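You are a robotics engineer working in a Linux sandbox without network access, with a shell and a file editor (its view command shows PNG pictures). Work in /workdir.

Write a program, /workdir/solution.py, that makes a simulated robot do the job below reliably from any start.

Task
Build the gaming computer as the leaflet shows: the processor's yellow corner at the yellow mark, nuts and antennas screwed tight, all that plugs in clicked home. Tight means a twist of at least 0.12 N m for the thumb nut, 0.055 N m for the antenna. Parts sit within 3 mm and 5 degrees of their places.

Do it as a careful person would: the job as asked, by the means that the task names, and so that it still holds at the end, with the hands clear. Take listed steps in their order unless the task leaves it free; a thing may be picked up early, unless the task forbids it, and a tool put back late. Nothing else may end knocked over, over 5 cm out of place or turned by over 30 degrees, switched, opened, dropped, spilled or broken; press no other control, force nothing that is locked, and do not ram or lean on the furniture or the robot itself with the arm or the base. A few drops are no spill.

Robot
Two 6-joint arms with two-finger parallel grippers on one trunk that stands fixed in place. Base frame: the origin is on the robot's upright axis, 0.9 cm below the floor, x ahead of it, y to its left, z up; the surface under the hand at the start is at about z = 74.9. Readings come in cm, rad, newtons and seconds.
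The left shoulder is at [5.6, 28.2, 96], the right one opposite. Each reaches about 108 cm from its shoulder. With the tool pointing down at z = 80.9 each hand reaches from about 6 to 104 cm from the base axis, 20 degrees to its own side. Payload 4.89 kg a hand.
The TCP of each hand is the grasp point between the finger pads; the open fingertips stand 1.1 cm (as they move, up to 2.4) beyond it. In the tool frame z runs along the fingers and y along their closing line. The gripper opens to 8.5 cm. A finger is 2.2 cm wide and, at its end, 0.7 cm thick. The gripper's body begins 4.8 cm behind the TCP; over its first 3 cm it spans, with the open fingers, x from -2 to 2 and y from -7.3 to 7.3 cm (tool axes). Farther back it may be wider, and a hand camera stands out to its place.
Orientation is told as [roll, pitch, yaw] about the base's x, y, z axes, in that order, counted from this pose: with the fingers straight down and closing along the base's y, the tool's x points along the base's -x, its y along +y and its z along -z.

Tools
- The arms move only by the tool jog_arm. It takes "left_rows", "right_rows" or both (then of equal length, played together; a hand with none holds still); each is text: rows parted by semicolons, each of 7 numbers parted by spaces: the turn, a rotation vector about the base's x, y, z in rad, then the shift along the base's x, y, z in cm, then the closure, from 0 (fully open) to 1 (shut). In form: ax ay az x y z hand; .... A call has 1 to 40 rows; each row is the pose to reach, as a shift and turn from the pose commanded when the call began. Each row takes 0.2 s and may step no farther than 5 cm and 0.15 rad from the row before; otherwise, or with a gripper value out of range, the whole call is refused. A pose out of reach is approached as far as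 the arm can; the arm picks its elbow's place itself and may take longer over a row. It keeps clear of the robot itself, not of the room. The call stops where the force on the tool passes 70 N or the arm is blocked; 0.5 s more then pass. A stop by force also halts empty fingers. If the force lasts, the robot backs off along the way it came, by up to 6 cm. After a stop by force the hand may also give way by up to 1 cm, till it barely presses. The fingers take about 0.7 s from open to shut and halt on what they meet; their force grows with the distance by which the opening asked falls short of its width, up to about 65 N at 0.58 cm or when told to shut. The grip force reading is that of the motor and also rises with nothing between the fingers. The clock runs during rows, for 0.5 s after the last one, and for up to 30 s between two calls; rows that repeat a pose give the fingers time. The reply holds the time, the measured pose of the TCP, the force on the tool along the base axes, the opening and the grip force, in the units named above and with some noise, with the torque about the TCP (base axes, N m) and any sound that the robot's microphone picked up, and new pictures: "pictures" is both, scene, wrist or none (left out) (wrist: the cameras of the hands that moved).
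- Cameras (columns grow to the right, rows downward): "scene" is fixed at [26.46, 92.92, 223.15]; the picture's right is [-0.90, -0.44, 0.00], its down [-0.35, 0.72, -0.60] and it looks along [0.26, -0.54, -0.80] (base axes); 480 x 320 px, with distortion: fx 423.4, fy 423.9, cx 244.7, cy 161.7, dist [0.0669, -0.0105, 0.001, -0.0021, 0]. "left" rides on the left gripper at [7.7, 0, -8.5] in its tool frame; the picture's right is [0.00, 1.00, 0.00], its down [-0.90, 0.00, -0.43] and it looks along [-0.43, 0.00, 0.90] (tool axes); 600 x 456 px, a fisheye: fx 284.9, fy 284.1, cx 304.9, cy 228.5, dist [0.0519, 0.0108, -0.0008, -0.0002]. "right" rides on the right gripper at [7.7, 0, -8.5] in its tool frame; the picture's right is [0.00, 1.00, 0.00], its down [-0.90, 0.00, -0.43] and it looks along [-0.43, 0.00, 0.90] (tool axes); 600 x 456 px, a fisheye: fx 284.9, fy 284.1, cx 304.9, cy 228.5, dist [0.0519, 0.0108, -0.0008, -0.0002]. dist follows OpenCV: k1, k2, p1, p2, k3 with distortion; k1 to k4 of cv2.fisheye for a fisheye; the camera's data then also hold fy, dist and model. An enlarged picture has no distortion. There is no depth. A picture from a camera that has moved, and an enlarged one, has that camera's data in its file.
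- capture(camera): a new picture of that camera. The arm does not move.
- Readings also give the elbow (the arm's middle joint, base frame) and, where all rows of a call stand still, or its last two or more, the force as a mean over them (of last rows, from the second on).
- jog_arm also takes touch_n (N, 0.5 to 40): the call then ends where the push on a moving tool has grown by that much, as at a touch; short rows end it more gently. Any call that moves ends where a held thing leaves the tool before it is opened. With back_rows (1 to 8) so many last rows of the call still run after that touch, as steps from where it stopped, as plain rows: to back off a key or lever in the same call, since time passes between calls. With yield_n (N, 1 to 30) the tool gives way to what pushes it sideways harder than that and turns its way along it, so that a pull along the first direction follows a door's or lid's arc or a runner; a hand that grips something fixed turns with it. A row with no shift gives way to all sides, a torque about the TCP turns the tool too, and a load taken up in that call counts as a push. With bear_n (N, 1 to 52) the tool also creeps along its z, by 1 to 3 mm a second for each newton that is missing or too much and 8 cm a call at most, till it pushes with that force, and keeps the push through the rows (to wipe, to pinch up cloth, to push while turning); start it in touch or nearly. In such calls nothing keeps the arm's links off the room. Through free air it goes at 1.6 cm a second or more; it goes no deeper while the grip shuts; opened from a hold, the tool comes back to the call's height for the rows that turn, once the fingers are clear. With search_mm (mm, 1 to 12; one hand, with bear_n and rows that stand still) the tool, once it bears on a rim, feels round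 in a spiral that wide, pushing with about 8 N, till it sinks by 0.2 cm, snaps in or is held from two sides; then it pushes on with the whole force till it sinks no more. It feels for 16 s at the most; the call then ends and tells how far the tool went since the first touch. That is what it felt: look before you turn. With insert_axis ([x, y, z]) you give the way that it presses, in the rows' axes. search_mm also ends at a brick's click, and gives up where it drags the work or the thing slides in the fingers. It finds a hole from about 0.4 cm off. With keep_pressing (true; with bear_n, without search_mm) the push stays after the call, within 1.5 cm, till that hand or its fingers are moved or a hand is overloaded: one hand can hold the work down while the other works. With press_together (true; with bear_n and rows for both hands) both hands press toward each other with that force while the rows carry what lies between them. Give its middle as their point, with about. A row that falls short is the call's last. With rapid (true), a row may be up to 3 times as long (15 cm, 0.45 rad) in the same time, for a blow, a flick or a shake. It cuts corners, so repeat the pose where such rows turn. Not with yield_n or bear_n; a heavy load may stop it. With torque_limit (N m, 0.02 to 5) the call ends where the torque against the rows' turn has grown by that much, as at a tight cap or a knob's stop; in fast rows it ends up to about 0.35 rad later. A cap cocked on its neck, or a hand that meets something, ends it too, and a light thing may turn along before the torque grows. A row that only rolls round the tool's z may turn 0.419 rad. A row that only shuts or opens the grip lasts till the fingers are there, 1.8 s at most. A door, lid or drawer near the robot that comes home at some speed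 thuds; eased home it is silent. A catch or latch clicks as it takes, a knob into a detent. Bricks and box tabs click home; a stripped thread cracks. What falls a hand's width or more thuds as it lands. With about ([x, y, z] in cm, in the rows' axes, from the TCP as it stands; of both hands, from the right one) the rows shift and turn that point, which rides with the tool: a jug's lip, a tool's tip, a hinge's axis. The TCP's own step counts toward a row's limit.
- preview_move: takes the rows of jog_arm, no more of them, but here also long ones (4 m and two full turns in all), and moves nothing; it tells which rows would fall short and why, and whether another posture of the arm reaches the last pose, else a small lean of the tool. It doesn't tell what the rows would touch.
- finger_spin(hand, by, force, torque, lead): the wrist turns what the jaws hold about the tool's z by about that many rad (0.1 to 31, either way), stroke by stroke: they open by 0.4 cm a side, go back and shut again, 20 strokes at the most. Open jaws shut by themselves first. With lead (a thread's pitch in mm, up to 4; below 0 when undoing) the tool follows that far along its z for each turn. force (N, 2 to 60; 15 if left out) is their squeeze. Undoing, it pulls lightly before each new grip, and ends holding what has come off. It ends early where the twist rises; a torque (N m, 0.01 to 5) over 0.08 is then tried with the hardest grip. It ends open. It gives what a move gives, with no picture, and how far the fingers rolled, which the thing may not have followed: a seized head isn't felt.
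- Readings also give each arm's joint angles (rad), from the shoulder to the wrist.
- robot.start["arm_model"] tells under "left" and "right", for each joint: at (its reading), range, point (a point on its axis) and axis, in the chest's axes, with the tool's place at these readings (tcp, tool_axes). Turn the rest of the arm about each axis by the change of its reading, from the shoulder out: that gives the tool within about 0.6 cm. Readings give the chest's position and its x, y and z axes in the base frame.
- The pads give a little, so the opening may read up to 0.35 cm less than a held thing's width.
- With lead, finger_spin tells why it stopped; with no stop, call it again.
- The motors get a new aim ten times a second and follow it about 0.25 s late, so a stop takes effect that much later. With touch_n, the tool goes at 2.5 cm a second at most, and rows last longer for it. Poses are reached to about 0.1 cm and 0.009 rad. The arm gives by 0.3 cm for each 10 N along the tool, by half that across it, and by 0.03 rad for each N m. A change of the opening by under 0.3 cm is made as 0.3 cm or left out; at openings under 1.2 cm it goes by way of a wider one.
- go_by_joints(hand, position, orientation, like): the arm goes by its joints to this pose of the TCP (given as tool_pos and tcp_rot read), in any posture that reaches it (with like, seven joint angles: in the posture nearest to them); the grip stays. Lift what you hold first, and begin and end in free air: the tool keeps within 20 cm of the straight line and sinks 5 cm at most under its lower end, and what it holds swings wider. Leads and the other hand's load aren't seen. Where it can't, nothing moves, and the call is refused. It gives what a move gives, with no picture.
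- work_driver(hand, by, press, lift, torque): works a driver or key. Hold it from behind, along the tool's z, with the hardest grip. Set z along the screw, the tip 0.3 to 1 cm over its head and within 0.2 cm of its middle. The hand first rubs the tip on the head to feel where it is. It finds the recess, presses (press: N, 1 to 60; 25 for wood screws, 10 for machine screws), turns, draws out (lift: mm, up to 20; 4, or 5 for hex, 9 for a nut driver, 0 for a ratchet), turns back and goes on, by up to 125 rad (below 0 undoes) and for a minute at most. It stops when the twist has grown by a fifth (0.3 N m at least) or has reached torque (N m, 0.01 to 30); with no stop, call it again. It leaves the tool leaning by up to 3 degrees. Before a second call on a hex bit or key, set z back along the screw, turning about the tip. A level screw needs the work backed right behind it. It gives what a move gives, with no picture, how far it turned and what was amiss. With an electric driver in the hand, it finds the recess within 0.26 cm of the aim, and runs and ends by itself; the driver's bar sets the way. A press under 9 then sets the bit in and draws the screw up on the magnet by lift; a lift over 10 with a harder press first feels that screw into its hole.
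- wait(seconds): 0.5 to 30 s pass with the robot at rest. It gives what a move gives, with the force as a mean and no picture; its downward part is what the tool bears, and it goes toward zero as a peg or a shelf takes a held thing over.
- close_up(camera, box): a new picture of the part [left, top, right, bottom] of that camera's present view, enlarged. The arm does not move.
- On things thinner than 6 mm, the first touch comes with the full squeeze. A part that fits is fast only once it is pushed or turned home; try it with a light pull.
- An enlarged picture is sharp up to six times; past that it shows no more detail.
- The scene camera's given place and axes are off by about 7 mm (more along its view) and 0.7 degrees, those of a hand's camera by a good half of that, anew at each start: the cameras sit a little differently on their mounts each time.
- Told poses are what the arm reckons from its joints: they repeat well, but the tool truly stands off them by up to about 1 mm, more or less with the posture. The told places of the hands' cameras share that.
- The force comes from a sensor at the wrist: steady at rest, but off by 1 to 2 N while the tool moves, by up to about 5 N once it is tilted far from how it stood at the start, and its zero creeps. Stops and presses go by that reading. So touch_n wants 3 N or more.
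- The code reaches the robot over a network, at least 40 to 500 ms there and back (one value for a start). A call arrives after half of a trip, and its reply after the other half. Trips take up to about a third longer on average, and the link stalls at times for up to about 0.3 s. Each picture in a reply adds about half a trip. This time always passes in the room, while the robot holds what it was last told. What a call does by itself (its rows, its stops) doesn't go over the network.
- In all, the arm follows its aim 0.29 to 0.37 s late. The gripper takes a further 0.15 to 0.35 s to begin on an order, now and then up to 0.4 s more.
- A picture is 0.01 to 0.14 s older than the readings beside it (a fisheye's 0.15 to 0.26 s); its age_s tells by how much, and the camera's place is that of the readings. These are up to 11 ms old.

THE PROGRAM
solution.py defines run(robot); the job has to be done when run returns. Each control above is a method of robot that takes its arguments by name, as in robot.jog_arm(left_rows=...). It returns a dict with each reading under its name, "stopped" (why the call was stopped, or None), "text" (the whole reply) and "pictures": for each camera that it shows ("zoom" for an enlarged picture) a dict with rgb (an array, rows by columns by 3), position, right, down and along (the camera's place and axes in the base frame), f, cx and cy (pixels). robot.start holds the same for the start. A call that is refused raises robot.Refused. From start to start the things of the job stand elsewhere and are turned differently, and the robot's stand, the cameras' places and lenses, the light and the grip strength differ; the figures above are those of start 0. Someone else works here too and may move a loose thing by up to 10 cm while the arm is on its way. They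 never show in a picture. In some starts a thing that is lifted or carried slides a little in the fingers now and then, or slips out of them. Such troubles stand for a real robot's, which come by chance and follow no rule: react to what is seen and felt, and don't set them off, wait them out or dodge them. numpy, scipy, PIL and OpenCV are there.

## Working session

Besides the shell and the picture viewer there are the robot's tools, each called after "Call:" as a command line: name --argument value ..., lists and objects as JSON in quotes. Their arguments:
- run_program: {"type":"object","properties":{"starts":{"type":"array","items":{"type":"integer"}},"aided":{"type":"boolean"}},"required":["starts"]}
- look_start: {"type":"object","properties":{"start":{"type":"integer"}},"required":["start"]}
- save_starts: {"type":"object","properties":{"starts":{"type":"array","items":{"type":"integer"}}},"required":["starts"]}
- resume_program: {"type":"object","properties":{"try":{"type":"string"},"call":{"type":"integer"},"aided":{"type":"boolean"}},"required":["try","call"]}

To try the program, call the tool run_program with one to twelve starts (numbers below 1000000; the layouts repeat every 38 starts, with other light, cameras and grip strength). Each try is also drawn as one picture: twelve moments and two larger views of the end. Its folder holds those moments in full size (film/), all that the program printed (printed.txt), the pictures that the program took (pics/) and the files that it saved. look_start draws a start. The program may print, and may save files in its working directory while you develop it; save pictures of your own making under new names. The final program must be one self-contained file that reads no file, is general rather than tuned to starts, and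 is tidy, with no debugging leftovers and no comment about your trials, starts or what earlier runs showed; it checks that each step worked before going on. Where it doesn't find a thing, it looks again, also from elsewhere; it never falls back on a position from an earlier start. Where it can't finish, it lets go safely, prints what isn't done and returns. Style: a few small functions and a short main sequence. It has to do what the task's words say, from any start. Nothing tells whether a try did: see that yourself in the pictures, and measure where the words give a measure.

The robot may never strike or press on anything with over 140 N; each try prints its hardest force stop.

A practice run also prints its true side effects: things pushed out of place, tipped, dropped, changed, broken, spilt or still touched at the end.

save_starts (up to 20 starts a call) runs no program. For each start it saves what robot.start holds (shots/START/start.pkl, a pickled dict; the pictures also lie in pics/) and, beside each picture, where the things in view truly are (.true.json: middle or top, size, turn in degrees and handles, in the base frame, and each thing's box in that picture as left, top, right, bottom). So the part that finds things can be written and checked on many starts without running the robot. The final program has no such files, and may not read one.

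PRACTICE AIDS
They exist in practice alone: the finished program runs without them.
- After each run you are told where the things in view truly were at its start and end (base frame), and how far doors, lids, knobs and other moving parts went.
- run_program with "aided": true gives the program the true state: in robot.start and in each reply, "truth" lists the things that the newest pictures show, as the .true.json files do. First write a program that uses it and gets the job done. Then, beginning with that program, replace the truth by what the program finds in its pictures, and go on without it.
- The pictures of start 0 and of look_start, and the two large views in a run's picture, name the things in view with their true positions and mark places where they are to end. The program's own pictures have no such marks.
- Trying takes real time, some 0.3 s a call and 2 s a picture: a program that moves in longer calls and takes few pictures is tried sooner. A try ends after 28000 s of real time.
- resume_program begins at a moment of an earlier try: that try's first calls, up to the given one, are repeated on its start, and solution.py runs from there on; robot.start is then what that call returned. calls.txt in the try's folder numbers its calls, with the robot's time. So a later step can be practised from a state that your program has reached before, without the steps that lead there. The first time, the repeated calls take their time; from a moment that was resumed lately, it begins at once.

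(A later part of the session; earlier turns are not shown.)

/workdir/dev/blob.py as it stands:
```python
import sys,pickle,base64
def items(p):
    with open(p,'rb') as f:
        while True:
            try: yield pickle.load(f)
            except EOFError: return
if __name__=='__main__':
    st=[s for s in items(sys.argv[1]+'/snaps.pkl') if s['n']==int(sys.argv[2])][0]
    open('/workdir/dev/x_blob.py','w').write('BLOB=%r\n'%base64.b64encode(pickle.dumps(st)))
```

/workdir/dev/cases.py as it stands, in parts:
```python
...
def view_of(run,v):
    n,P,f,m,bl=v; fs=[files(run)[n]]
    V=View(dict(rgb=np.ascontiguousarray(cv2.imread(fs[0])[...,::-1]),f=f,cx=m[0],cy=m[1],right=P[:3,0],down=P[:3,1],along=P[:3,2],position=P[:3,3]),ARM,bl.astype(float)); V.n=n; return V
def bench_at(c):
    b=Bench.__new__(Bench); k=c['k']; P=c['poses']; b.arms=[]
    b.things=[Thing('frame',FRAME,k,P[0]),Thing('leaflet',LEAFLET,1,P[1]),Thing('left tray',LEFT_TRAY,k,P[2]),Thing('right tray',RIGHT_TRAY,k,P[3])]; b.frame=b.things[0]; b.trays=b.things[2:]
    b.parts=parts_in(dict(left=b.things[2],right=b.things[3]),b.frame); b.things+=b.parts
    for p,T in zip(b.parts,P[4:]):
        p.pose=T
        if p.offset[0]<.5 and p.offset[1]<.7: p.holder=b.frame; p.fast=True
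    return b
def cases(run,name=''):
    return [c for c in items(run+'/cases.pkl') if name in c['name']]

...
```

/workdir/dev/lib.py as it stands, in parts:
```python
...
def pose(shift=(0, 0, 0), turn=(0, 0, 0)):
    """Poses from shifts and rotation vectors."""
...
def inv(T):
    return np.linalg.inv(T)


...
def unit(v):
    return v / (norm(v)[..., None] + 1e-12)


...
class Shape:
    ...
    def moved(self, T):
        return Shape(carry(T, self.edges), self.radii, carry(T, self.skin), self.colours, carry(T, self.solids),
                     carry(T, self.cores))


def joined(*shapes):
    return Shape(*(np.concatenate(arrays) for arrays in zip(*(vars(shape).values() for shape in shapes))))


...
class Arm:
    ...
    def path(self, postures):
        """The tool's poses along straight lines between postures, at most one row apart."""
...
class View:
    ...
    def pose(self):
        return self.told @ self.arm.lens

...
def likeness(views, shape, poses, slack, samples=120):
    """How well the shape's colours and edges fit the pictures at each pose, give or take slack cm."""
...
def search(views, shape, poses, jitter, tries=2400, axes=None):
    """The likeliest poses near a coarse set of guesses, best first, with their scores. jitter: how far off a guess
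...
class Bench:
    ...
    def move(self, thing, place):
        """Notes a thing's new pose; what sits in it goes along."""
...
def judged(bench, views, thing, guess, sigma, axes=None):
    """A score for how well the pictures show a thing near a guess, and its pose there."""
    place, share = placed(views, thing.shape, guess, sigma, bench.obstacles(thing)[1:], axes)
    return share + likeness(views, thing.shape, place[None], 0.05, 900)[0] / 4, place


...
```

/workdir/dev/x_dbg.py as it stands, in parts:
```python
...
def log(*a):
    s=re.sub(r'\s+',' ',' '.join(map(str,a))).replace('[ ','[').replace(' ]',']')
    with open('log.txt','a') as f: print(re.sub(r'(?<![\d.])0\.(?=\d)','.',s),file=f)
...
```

View /workdir/dev/m.png

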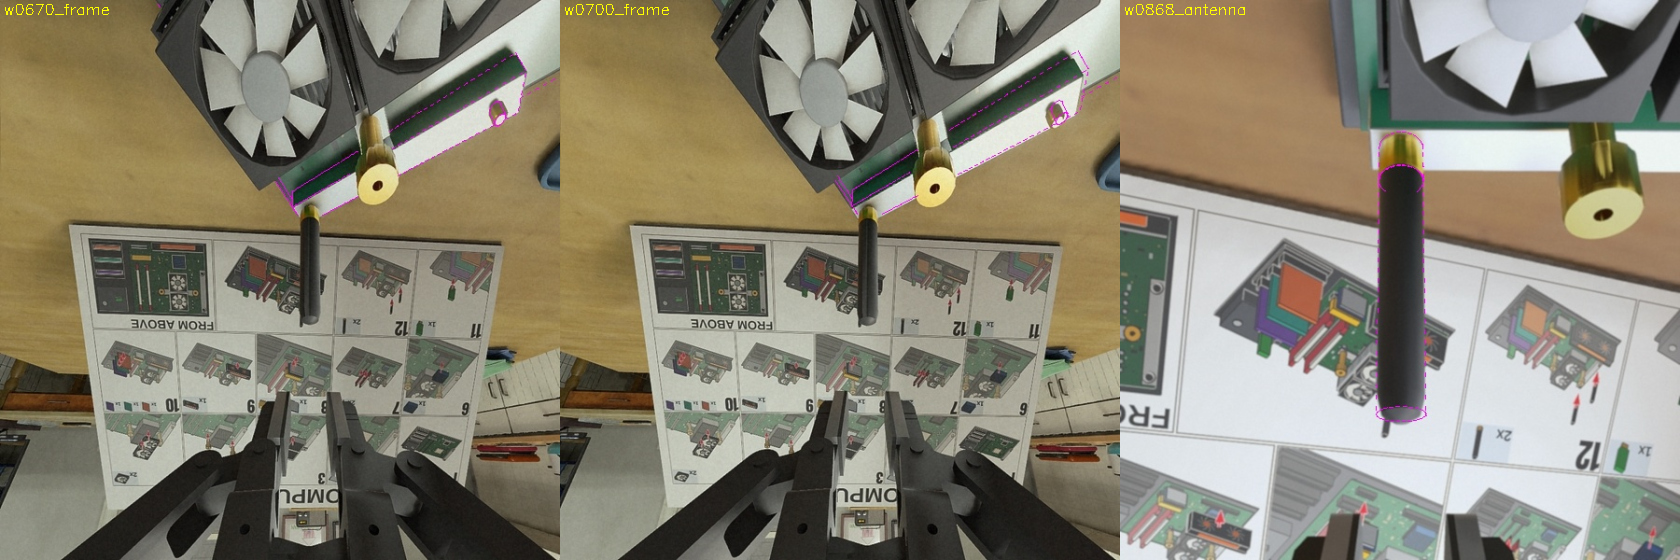

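```bash
cd /workdir && cat > /tmp/c.py <<'E'
import glob,re,collections,numpy as np
low=collections.defaultdict(list)
for f in sorted(glob.glob('runs/02[2-7]*/log.txt')):
    part=''
    for l in open(f):
        if l.startswith('====='): part=l.split()[-2]
        if l.startswith('watch frame'):
            s=[float(x) for x in re.findall(r'/(-?[\d.]+)',l)]; m=re.search(r'TRUE \[(.*?)\]',l)
            if not m: continue
            t=np.array([float(x) for x in m.group(1).split()])[:2]; d=np.hypot(*t)
            if d>.6: print(f[5:-8],part,s,t)
            elif max(s)<.42: low[part].append(max(s))
print({k:sorted(v) for k,v in low.items()})
E
python /tmp/c.py | cut -c1-900; grep -h "TROUBLE" runs/02[27]*/log.txt | cut -d' ' -f3- | sed 's/first //g;s/second //g' | sort | uniq -c | sort -rn | head -30
```

```text
{'card': [0.32, 0.34, 0.37, 0.37, 0.39, 0.39, 0.39, 0.4, 0.4, 0.41, 0.41], 'drive': [0.39, 0.39, 0.4, 0.4, 0.41], 'antenna': [0.29, 0.3, 0.3, 0.32, 0.32, 0.32, 0.32, 0.33, 0.33, 0.34, 0.34, 0.35, 0.36, 0.36, 0.36, 0.37, 0.37, 0.37, 0.37, 0.38, 0.38, 0.38, 0.38, 0.38, 0.38, 0.38, 0.39, 0.39, 0.39, 0.39, 0.39, 0.4, 0.4, 0.4, 0.4, 0.4, 0.4, 0.4, 0.4, 0.4, 0.4, 0.41, 0.41, 0.41, 0.41, 0.41, 0.41, 0.41, 0.41, 0.41, 0.41, 0.41], 'nut': [0.39, 0.41]}
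     24 graphics card no way to take it to its seat was found
     12 orange drive no way to take it to its seat was found
      6 processor it slipped out of the fingers
      3 memory stick it has slid in the fingers
      3 antenna the frame is not where it was
      2 sound card it has slid in the fingers
      2 heat sink the heat sink is not where it was
      2 fan the fan is not where it was
      2 fan it has slid in the fingers
      1 thumb nut it slipped out of the fingers
      1 teal drive it does not go into its seat
      1 sound card the sound card is not where it was
      1 sound card it does not go into its seat
      1 purple drive the purple drive is not where it was
      1 processor no way to take it to its seat was found
      1 orange drive it slipped out of the fingers
      1 orange drive it does not sit right
      1 memory stick the right arm was stopped on its way: it fell short
      1 memory stick the right arm has no free way
      1 graphics card the right arm has no free way
      1 graphics card it has slid in the fingers
      1 graphics card it does not go into its seat
      1 antenna it does not sit right
```

```bash
cd /workdir && cat > /tmp/c.py <<'E'
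import sys; sys.path.insert(0,'dev')
from cases import *
R=np.random.default_rng(1)
for run in ('027_start94','027_start120','027_start76'):
    run='runs/'+run; cs=[c for c in cases(run,'frame') if len(c['views'])==1]; o=[]
    for c in cs[::3]+cs[-3:]:
        b=bench_at(c); V=[view_of(run,v) for v in c['views']]; sig=np.array([.25,.25,.02,0,0,.25/15])
        s0=judged(b,V,b.frame,b.frame.pose,sig)[0]
        b.move(b.frame,pose(R.uniform(3,10)*unit(R.normal(size=3)*[1,1,0]))@b.frame.pose)
        o.append('%.2f:%.2f,%.2f'%(s0,judged(b,V,b.frame,b.frame.pose,sig)[0],judged(b,V,b.frame,b.frame.pose,4*sig)[0]))
    print(*o)
E
python /tmp/c.py; cat src/h_survey.py
```

```text
0.76:0.08,0.28 0.71:0.21,0.21 0.78:0.05,0.06 0.81:0.17,0.32 0.73:0.18,0.35 0.53:-0.03,0.04 0.33:0.15,0.15 0.29:0.02,0.01 0.47:0.09,0.07 0.33:0.10,0.26 0.57:-0.00,0.08 0.47:0.01,-0.03
0.82:0.18,0.20 0.71:0.13,0.24 0.88:0.13,0.12 0.86:0.35,0.36 0.71:0.11,0.20 0.65:0.05,0.07 0.47:0.07,0.08 0.40:0.13,0.08 0.38:0.09,0.06 0.66:0.20,0.53 0.42:0.07,0.07
0.82:0.39,0.81 0.71:0.30,0.26 1.08:0.28,0.27 0.87:0.14,0.51 0.70:0.23,0.24 0.57:0.12,0.19 0.51:0.11,0.16 0.44:0.07,0.06 0.68:0.08,0.12 0.71:0.09,0.26 0.44:0.04,0.14 0.69:0.17,0.13
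# ------------------------------------------------------------------------------------------------------ survey

FACING = np.arange(-0.75, 0.76, 0.15) - np.pi / 2


def upright(xs, ys, zs, yaws):
    """Upright poses on a grid of places and turns."""
    rows = np.array(np.meshgrid(xs, ys, zs, yaws)).reshape(4, -1).T
    return pose(rows[:, :3], rows[:, 3:] * Z)


def placed(views, shape, guess, sigma, blockers=NOTHING, axes=None):
    """The pose near a guess at which a shape fits the pictures, and the share of its edges that they show.

    sigma: how far it may have shifted along and turned about the axes, by default the base's at its middle."""
    axes = pose(apply(guess, corners(shape.solids).mean(0))) if axes is None else axes
    cameras, local = inv(np.array([view.pose for view in views])), inv(axes) @ guess
    x, share = fit([(view, shape, np.concatenate([view.blockers, blockers])) for view in views],
                   lambda x: cameras @ axes @ pose(x[:3], x[3:]) @ local, np.array(sigma))
    return axes @ pose(x[:3], x[3:]) @ local, share


def found(name, views, shape, guesses, jitter):
    """The thing at the best of some coarse guesses."""
    poses, scores = search(views, shape, guesses, jitter)
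    if scores[0] < 0.9:
        raise Trouble(f"the {name} is not to be seen")
    scale = norm(poses[0, :3, 0])
    return Thing(name, shape, scale, poses[0] @ scaling(1 / scale))


def spread_out(bench, arm, target, distances):
    """Viewpoints at these distances that differ as much as they can."""
    chosen = [arm.aim]
    for distance in distances:
        for stretch in (1, 1.3, 1.7):
            tools = bench.viewpoints(arm, target, distance * stretch, 0.6 * stretch)
            if len(tools) > 5:
                break
        else:
            raise Trouble("the camera finds no place to look from")
        apart = [np.minimum(gap(tools, T)[1], 1.3) + gap(tools @ arm.mount, T @ arm.mount)[0] / 25 for T in chosen]
        chosen.append(tools[np.min(apart, 0).argmax()])
    return sorted(chosen[1:], key=lambda tool: arm.posture(tool)[5])


def adjust(bench, frame_views, pad_views, sigma):
    """Finds where the cameras truly sit, and the frame's pose and size, from pictures of it and of the pads."""
    frame, pads = bench.frame, open_pads()
    marks, pad_marks = corners(FRAME.solids)[::7], corners(pads.solids)

    def rays(view, shape, guess, points):
        place, share = placed([view], shape, guess, sigma, axes=view.pose if shape is pads else None)
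        return unit(apply(inv(view.pose) @ place, points)), 500 * (share > 0.22)

    seen = [rays(view, frame.shape, frame.pose, marks * frame.scale) for view in frame_views]
    seen += [rays(view, pads, view.tool, pad_marks) for view in pad_views]
    spreads = np.r_[2, 2, 2, 0.1, 0.05, [0.3] * 6, [0.007] * 6, [0.05] * 3 * len(frame_views)]

    def unpack(x):
        lenses = dict(zip(bench.arms, pose(x[5:11].reshape(2, 3), x[11:17].reshape(2, 3))))
        return pose(x[:3]) @ frame.pose @ pose(turn=x[3] * Z), frame.scale + x[4], lenses, x[17:].reshape(-1, 3)

    def misses(x):
        place, scale, lenses, arm_errors = unpack(x * spreads)
        points = [apply(place, marks * scale) + error for error in arm_errors]
        points += [apply(view.tool, pad_marks) for view in pad_views]
        return np.hstack([x] + [np.ravel(unit(apply(inv(view.told @ lenses[view.arm]), where)) - ray) * weight
                                for view, where, (ray, weight) in zip(frame_views + pad_views, points, seen)])

    place, scale, lenses, _ = unpack(least_squares(misses, 0 * spreads, loss="soft_l1", f_scale=1.5).x * spreads)
    bench.frame = bench.things[0] = Thing("frame", FRAME, scale, place)
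    for arm in bench.arms:
        arm.lens = lenses[arm]


def calibrate(bench):
    frame_views, pad_views = [], []
    for arm in bench.arms[::-1]:
        bench.park(bench.other(arm))
        for tool in spread_out(bench, arm, bench.frame.centre, (22, 22, 40, 30)):
            bench.travel(arm, tool)
            frame_views.append(bench.look(arm, corners(bench.frame.solids)))
        pad_views.append(bench.look(arm, corners(arm.body[:4])))
        pad_views[-1].blockers = arm.body[:0]
    for sigma in ([0.4, 0.4, 0.5, 0.01, 0.01, 0.01], [0.1, 0.1, 0.1, 0.004, 0.004, 0.004]):
        adjust(bench, frame_views, pad_views, sigma)


def overview(bench, shift):
    """A picture from high above each half of the table."""
    for arm in bench.arms:
        bench.travel(arm, pose(shift + [74, 3 + 25 * arm.sign, 121], -0.2 * Y) @ DOWN)
    return [bench.look(arm, [(x, arm.tool[1, 3] + y, 75) for x, y in ((60, 0), (85, -38), (85, 38), (190, 0))])
            for arm in bench.arms]


def find_leaflet(bench, views):
    _, y, z = bench.frame.pose[:3, 3]
    guesses = upright(np.arange(88, 130, 3), y + np.arange(-36, 37, 3), z, FACING)
    leaflet = found("leaflet", views, LEAFLET, guesses, [1.5, 1.5, 0, 0, 0, 0.06, 0])
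    leaflet.pose = placed(views, LEAFLET, leaflet.pose, [0.5, 0.5, 0, 0, 0, 0.015])[0]
    return leaflet


def find_tray(bench, view, shape):
    frame, side = bench.frame, view.arm.side
    filled = joined(shape, *(kind.shape.moved(pose(nest)) for _, kind, where, nest, _ in STEPS
                             if where == side and kind is not GRAPHICS_CARD)).moved(scaling(frame.scale))
    _, y, z = frame.pose[:3, 3]
    guesses = upright(np.arange(62, 102, 2.5), y + view.arm.sign * np.arange(15, 48, 2.5), z, FACING)
    rough = found(side + " tray", [view], filled, guesses, [1, 1, 0, 0, 0, 0.06, 0])
    return Thing(rough.name, shape, frame.scale, placed([view], filled, rough.pose, [0.2, 0.2, 0, 0, 0, 0.01])[0])


def parts_in(trays, frame):
    parts = {}
    for name, kind, side, nest, seat in STEPS:
        parts[name] = Part(name, kind, trays[side], nest, parts["cooler"] if kind is FAN else frame, seat)
    return [*parts.values()]


def survey(bench, views):
    """Finds the frame, the leaflet and the trays with their parts, and where the cameras truly sit."""
    guesses = upright(np.arange(62, 102, 3), np.arange(-33, 40, 3), 74.5, np.arange(0, 2 * np.pi, 0.2))
    bench.frame = found("frame", views, FRAME, guesses, [1.2, 1.2, 0.6, 0, 0, 0.08, 0.03])
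    room = Thing("room for the trays", hull(55, 115, -75, 75, 0, 11), 1, pose(bench.frame.pose[2, 3] * Z))
    bench.things = [bench.frame, find_leaflet(bench, views), room]
    calibrate(bench)
    trays = {view.arm.side: find_tray(bench, view, shape) for view, shape in zip(views, (LEFT_TRAY, RIGHT_TRAY))}
    bench.trays, bench.parts = [*trays.values()], parts_in(trays, bench.frame)
    bench.things = [bench.frame, find_leaflet(bench, views), *bench.trays, *bench.parts]


def look_around(bench):
    for shift in (0 * X, 8 * Z - 8 * X, 10 * Y - 4 * X, -10 * Y - 4 * X):
        try:
            return survey(bench, overview(bench, shift))
        except Trouble as trouble:
            print(f"Looking again: {trouble}")
    raise Trouble("the things of the job were not found")
```

```bash
cd /workdir && cat > /tmp/c.py <<'E'
import sys; sys.path.insert(0,'dev')
from cases import *
import time
R=np.random.default_rng(1)
for run in sys.argv[1:]:
    run='runs/'+run; cs=[c for c in cases(run,'frame') if len(c['views'])==1]; o=[]
    for c in cs[::3]+cs[-4:]:
        b=bench_at(c); V=[view_of(run,v) for v in c['views']]; sig=np.array([.25,.25,.02,0,0,.25/15]); f=b.frame
        shape=joined(f.shape,*(p.shape.moved(inv(f.pose)@p.pose) for p in b.parts if p.holder is f))
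        t0=time.time(); L=lambda T:likeness(V,shape,T[None],0.15,900)[0]
        s0=L(judged(b,V,f,f.pose,sig)[1]); t=time.time()-t0
        b.move(f,pose(R.uniform(2,10)*unit(R.normal(size=3)*[1,1,0]))@f.pose)
        o.append('%.2f:%.2f,%.2f'%(s0,L(judged(b,V,f,f.pose,sig)[1]),L(judged(b,V,f,f.pose,4*sig)[1])))
    print(*o,'%.1fs'%t)
E
(python /tmp/c.py 027_start94 027_start97 & python /tmp/c.py 027_start120 027_start76; wait)
```

```text
1.75:0.57,0.63 1.19:0.33,0.49 1.49:0.06,0.35 1.57:0.04,0.30 1.15:0.19,1.21 1.26:-0.12,0.01 0.98:0.04,0.18 0.78:0.10,0.11 0.88:-0.19,0.05 0.60:-0.02,-0.03 1.48:0.03,0.06 0.82:-0.11,-0.20 1.0s
1.29:0.24,0.19 1.07:0.12,0.23 1.53:0.46,0.56 1.22:0.63,1.26 0.91:0.03,0.99 1.10:0.04,-0.08 0.73:-0.11,-0.06 0.87:0.06,0.10 1.06:0.07,0.10 0.85:0.10,0.71 1.03:-0.15,-0.12 0.69:0.36,0.65 1.02:0.05,0.17 1.9s
1.69:0.36,0.68 0.99:0.28,0.10 1.51:0.03,-0.01 1.62:0.06,0.64 1.01:0.20,1.03 0.76:-0.24,-0.22 0.75:0.03,0.05 0.24:0.05,0.30 0.64:-0.21,-0.11 0.26:0.03,-0.01 0.27:0.02,0.02 1.43:-0.22,-0.01 0.76:-0.14,-0.21 0.9s
1.42:-0.01,0.15 1.30:0.08,-0.03 1.53:0.57,1.52 2.06:0.43,0.60 1.11:-0.03,0.07 1.06:0.02,0.23 1.35:-0.17,-0.19 0.99:-0.15,0.12 1.23:0.30,1.25 1.01:0.06,0.05 1.02:0.16,0.98 0.86:-0.06,-0.04 0.9s
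```

```bash
cd /workdir && ls -la . src dev && wc -l src/*
```

```text
.:
total 144
drwxr-xr-x   8 agent agent   4096 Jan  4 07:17 .
drwxr-xr-x  22 root  root    4096 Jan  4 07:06 ..
drwxr-xr-x   2 agent agent   4096 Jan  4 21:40 dev
drwxr-xr-x   2 agent agent   4096 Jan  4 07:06 pics
drwxr-xr-x 150 agent agent   4096 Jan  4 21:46 runs
drwxr-xr-x  30 agent agent   4096 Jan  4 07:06 shots
-rw-r--r--   1 agent agent 109897 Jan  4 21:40 solution.py
drwxr-xr-x   2 agent agent   4096 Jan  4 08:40 src
drwxr-xr-x   3 agent agent   4096 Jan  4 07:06 start0

dev:
total 45764
drwxr-xr-x 2 agent agent     4096 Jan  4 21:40 .
drwxr-xr-x 8 agent agent     4096 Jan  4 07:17 ..
-rw-r--r-- 1 agent agent 23733268 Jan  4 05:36 M0.pk
-rw-r--r-- 1 agent agent     1268 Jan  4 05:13 a1.py
-rw-r--r-- 1 agent agent     1293 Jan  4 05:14 a2.py
-rw-r--r-- 1 agent agent      744 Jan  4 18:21 after.py
-rw-r--r-- 1 agent agent     2157 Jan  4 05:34 ba.py
-rw-r--r-- 1 agent agent     3126 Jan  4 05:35 ba2.py
-rw-r--r-- 1 agent agent      362 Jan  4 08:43 blob.py
-rw-r--r-- 1 agent agent     1525 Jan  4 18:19 brief.py
-rw-r--r-- 1 agent agent      258 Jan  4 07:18 build.py
-rw-r--r-- 1 agent agent      717 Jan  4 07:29 cal.py
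-rw-r--r-- 1 agent agent     1676 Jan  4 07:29 cal2.py
-rw-r--r-- 1 agent agent     1043 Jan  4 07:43 cal3.py
-rw-r--r-- 1 agent agent     1032 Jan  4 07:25 card.py
-rw-r--r-- 1 agent agent     2041 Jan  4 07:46 card2.py
-rw-r--r-- 1 agent agent     9800 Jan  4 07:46 cards.pk
-rw-r--r-- 1 agent agent     2462 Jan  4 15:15 cases.py
-rw-r--r-- 1 agent agent      627 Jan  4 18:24 cl.py
-rw-r--r-- 1 agent agent     1006 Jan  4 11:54 col.py
-rw-r--r-- 1 agent agent     1263 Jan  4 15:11 comp.py
-rw-r--r-- 1 agent agent      937 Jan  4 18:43 crop.py
-rw-r--r-- 1 agent agent     1934 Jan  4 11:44 d1.py
-rw-r--r-- 1 agent agent     1458 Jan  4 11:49 d2.py
-rw-r--r-- 1 agent agent      335 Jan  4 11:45 d3.py
-rw-r--r-- 1 agent agent     3513 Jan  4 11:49 dims.py
-rw-r--r-- 1 agent agent      438 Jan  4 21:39 dry.py
-rw-r--r-- 1 agent agent     1776 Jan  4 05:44 ds.py
-rw-r--r-- 1 agent agent      203 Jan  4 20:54 ed.py
-rw-r--r-- 1 agent agent     1078 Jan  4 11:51 ev.py
-rw-r--r-- 1 agent agent      165 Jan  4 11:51 ev.sh
-rw-r--r-- 1 agent agent      712 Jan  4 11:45 ev2.py
-rw-r--r-- 1 agent agent      770 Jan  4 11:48 ev3.py
-rw-r--r-- 1 agent agent      510 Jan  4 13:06 ev4.py
-rw-r--r-- 1 agent agent     5591 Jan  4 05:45 fitlib.py
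-rw-r--r-- 1 agent agent  2158748 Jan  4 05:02 fr.png
-rw-r--r-- 1 agent agent     1600 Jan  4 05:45 frame1.pk
-rw-r--r-- 1 agent agent      278 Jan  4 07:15 frameT.pk
-rw-r--r-- 1 agent agent      293 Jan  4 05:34 he0.pk
-rw-r--r-- 1 agent agent      293 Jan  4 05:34 he006.pk
-rw-r--r-- 1 agent agent      293 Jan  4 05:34 he007.pk
-rw-r--r-- 1 agent agent     2129 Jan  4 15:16 layout.py
-rw-r--r-- 1 agent agent  4403717 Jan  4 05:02 leaf.png
-rw-r--r-- 1 agent agent     1018 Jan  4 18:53 lf.py
-rw-r--r-- 1 agent agent      690 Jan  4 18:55 lf2.py
-rw-r--r-- 1 agent agent      352 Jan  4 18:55 lf3.py
-rw-r--r-- 1 agent agent   102126 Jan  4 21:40 lib.py
-rw-r--r-- 1 agent agent     3092 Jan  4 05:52 lib0.py
-rw-r--r-- 1 agent agent     1433 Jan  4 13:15 loc.py
-rw-r--r-- 1 agent agent  1468845 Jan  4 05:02 lt.png
-rw-r--r-- 1 agent agent  1445564 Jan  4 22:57 m.png
-rw-r--r-- 1 agent agent     1284 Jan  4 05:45 m1.py
-rw-r--r-- 1 agent agent     1373 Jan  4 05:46 m2.py
-rw-r--r-- 1 agent agent     1704 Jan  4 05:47 m3.py
-rw-r--r-- 1 agent agent     1457 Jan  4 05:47 m4.py
-rw-r--r-- 1 agent agent      475 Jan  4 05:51 m5.py
-rw-r--r-- 1 agent agent     4164 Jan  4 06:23 m6.py
-rw-r--r-- 1 agent agent  3727682 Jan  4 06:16 mA.png
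-rw-r--r-- 1 agent agent  3907121 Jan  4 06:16 mB.png
-rw-r--r-- 1 agent agent  3912868 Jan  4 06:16 mC.png
-rw-r--r-- 1 agent agent      665 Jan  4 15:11 mont.py
-rw-r--r-- 1 agent agent      894 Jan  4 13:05 ov.py
-rw-r--r-- 1 agent agent      425 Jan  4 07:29 pads.py
-rw-r--r-- 1 agent agent     1380 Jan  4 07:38 pads2.py
-rw-r--r-- 1 agent agent      334 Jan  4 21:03 part.sh
-rw-r--r-- 1 agent agent      341 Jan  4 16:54 plan.py
-rw-r--r-- 1 agent agent    44537 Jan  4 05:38 poses0.pk
-rw-r--r-- 1 agent agent     1253 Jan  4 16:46 pushes.py
-rw-r--r-- 1 agent agent  1402050 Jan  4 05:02 rt.png
-rw-r--r-- 1 agent agent      258 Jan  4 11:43 seg.py
-rw-r--r-- 1 agent agent       22 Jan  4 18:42 sh.out
-rw-r--r-- 1 agent agent   165008 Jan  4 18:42 sh.pkl
-rw-r--r-- 1 agent agent      901 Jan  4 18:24 sh.py
-rw-r--r-- 1 agent agent     1173 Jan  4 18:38 sh2.py
-rw-r--r-- 1 agent agent     2162 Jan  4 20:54 sim.py
-rw-r--r-- 1 agent agent     1315 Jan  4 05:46 slots.pk
-rw-r--r-- 1 agent agent     1379 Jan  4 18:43 sp.py
-rw-r--r-- 1 agent agent      853 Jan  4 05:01 stitch.py
-rw-r--r-- 1 agent agent      799 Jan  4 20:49 sw.py
-rw-r--r-- 1 agent agent    11880 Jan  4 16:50 t.py
-rw-r--r-- 1 agent agent     1325 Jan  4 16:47 t2.py
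-rw-r--r-- 1 agent agent      429 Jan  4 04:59 tab.py
-rw-r--r-- 1 agent agent      824 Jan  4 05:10 tab2.py
-rw-r--r-- 1 agent agent      782 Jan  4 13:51 top.py
-rw-r--r-- 1 agent agent     1265 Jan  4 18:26 tt.py
-rw-r--r-- 1 agent agent     2537 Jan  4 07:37 vt.py
-rw-r--r-- 1 agent agent     1279 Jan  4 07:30 x_cal.py
-rw-r--r-- 1 agent agent       86 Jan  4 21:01 x_cfg.py
-rw-r--r-- 1 agent agent      735 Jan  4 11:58 x_crack.py
-rw-r--r-- 1 agent agent     7769 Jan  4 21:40 x_dbg.py
-rw-r--r-- 1 agent agent     1271 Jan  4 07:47 x_drag.py
-rw-r--r-- 1 agent agent     1894 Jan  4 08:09 x_mech.py
-rw-r--r-- 1 agent agent     1100 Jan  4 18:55 x_sub.py
-rw-r--r-- 1 agent agent      718 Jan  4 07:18 x_survey.py

src:
total 136
drwxr-xr-x 2 agent agent  4096 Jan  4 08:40 .
drwxr-xr-x 8 agent agent  4096 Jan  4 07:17 ..
-rw-r--r-- 1 agent agent  4956 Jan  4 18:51 a_geom.py
-rw-r--r-- 1 agent agent 13697 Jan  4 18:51 b_shapes.py
-rw-r--r-- 1 agent agent  8834 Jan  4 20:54 c_arm.py
-rw-r--r-- 1 agent agent  2281 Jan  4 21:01 d_world.py
-rw-r--r-- 1 agent agent  4781 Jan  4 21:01 e_plan.py
-rw-r--r-- 1 agent agent 13877 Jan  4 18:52 f_vision.py
-rw-r--r-- 1 agent agent  6465 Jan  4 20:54 g_bench.py
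-rw-r--r-- 1 agent agent  7024 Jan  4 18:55 h_survey.py
-rw-r--r-- 1 agent agent 13391 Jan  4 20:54 h_track.py
-rw-r--r-- 1 agent agent 11307 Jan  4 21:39 i_moves.py
-rw-r--r-- 1 agent agent 12527 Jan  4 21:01 j_skills.py
-rw-r--r-- 1 agent agent  2986 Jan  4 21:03 k_main.py
   139 src/a_geom.py
   248 src/b_shapes.py
   172 src/c_arm.py
    55 src/d_world.py
   101 src/e_plan.py
   230 src/f_vision.py
   120 src/g_bench.py
   143 src/h_survey.py
   252 src/h_track.py
   204 src/i_moves.py
   296 src/j_skills.py
    74 src/k_main.py
  2034 total
```

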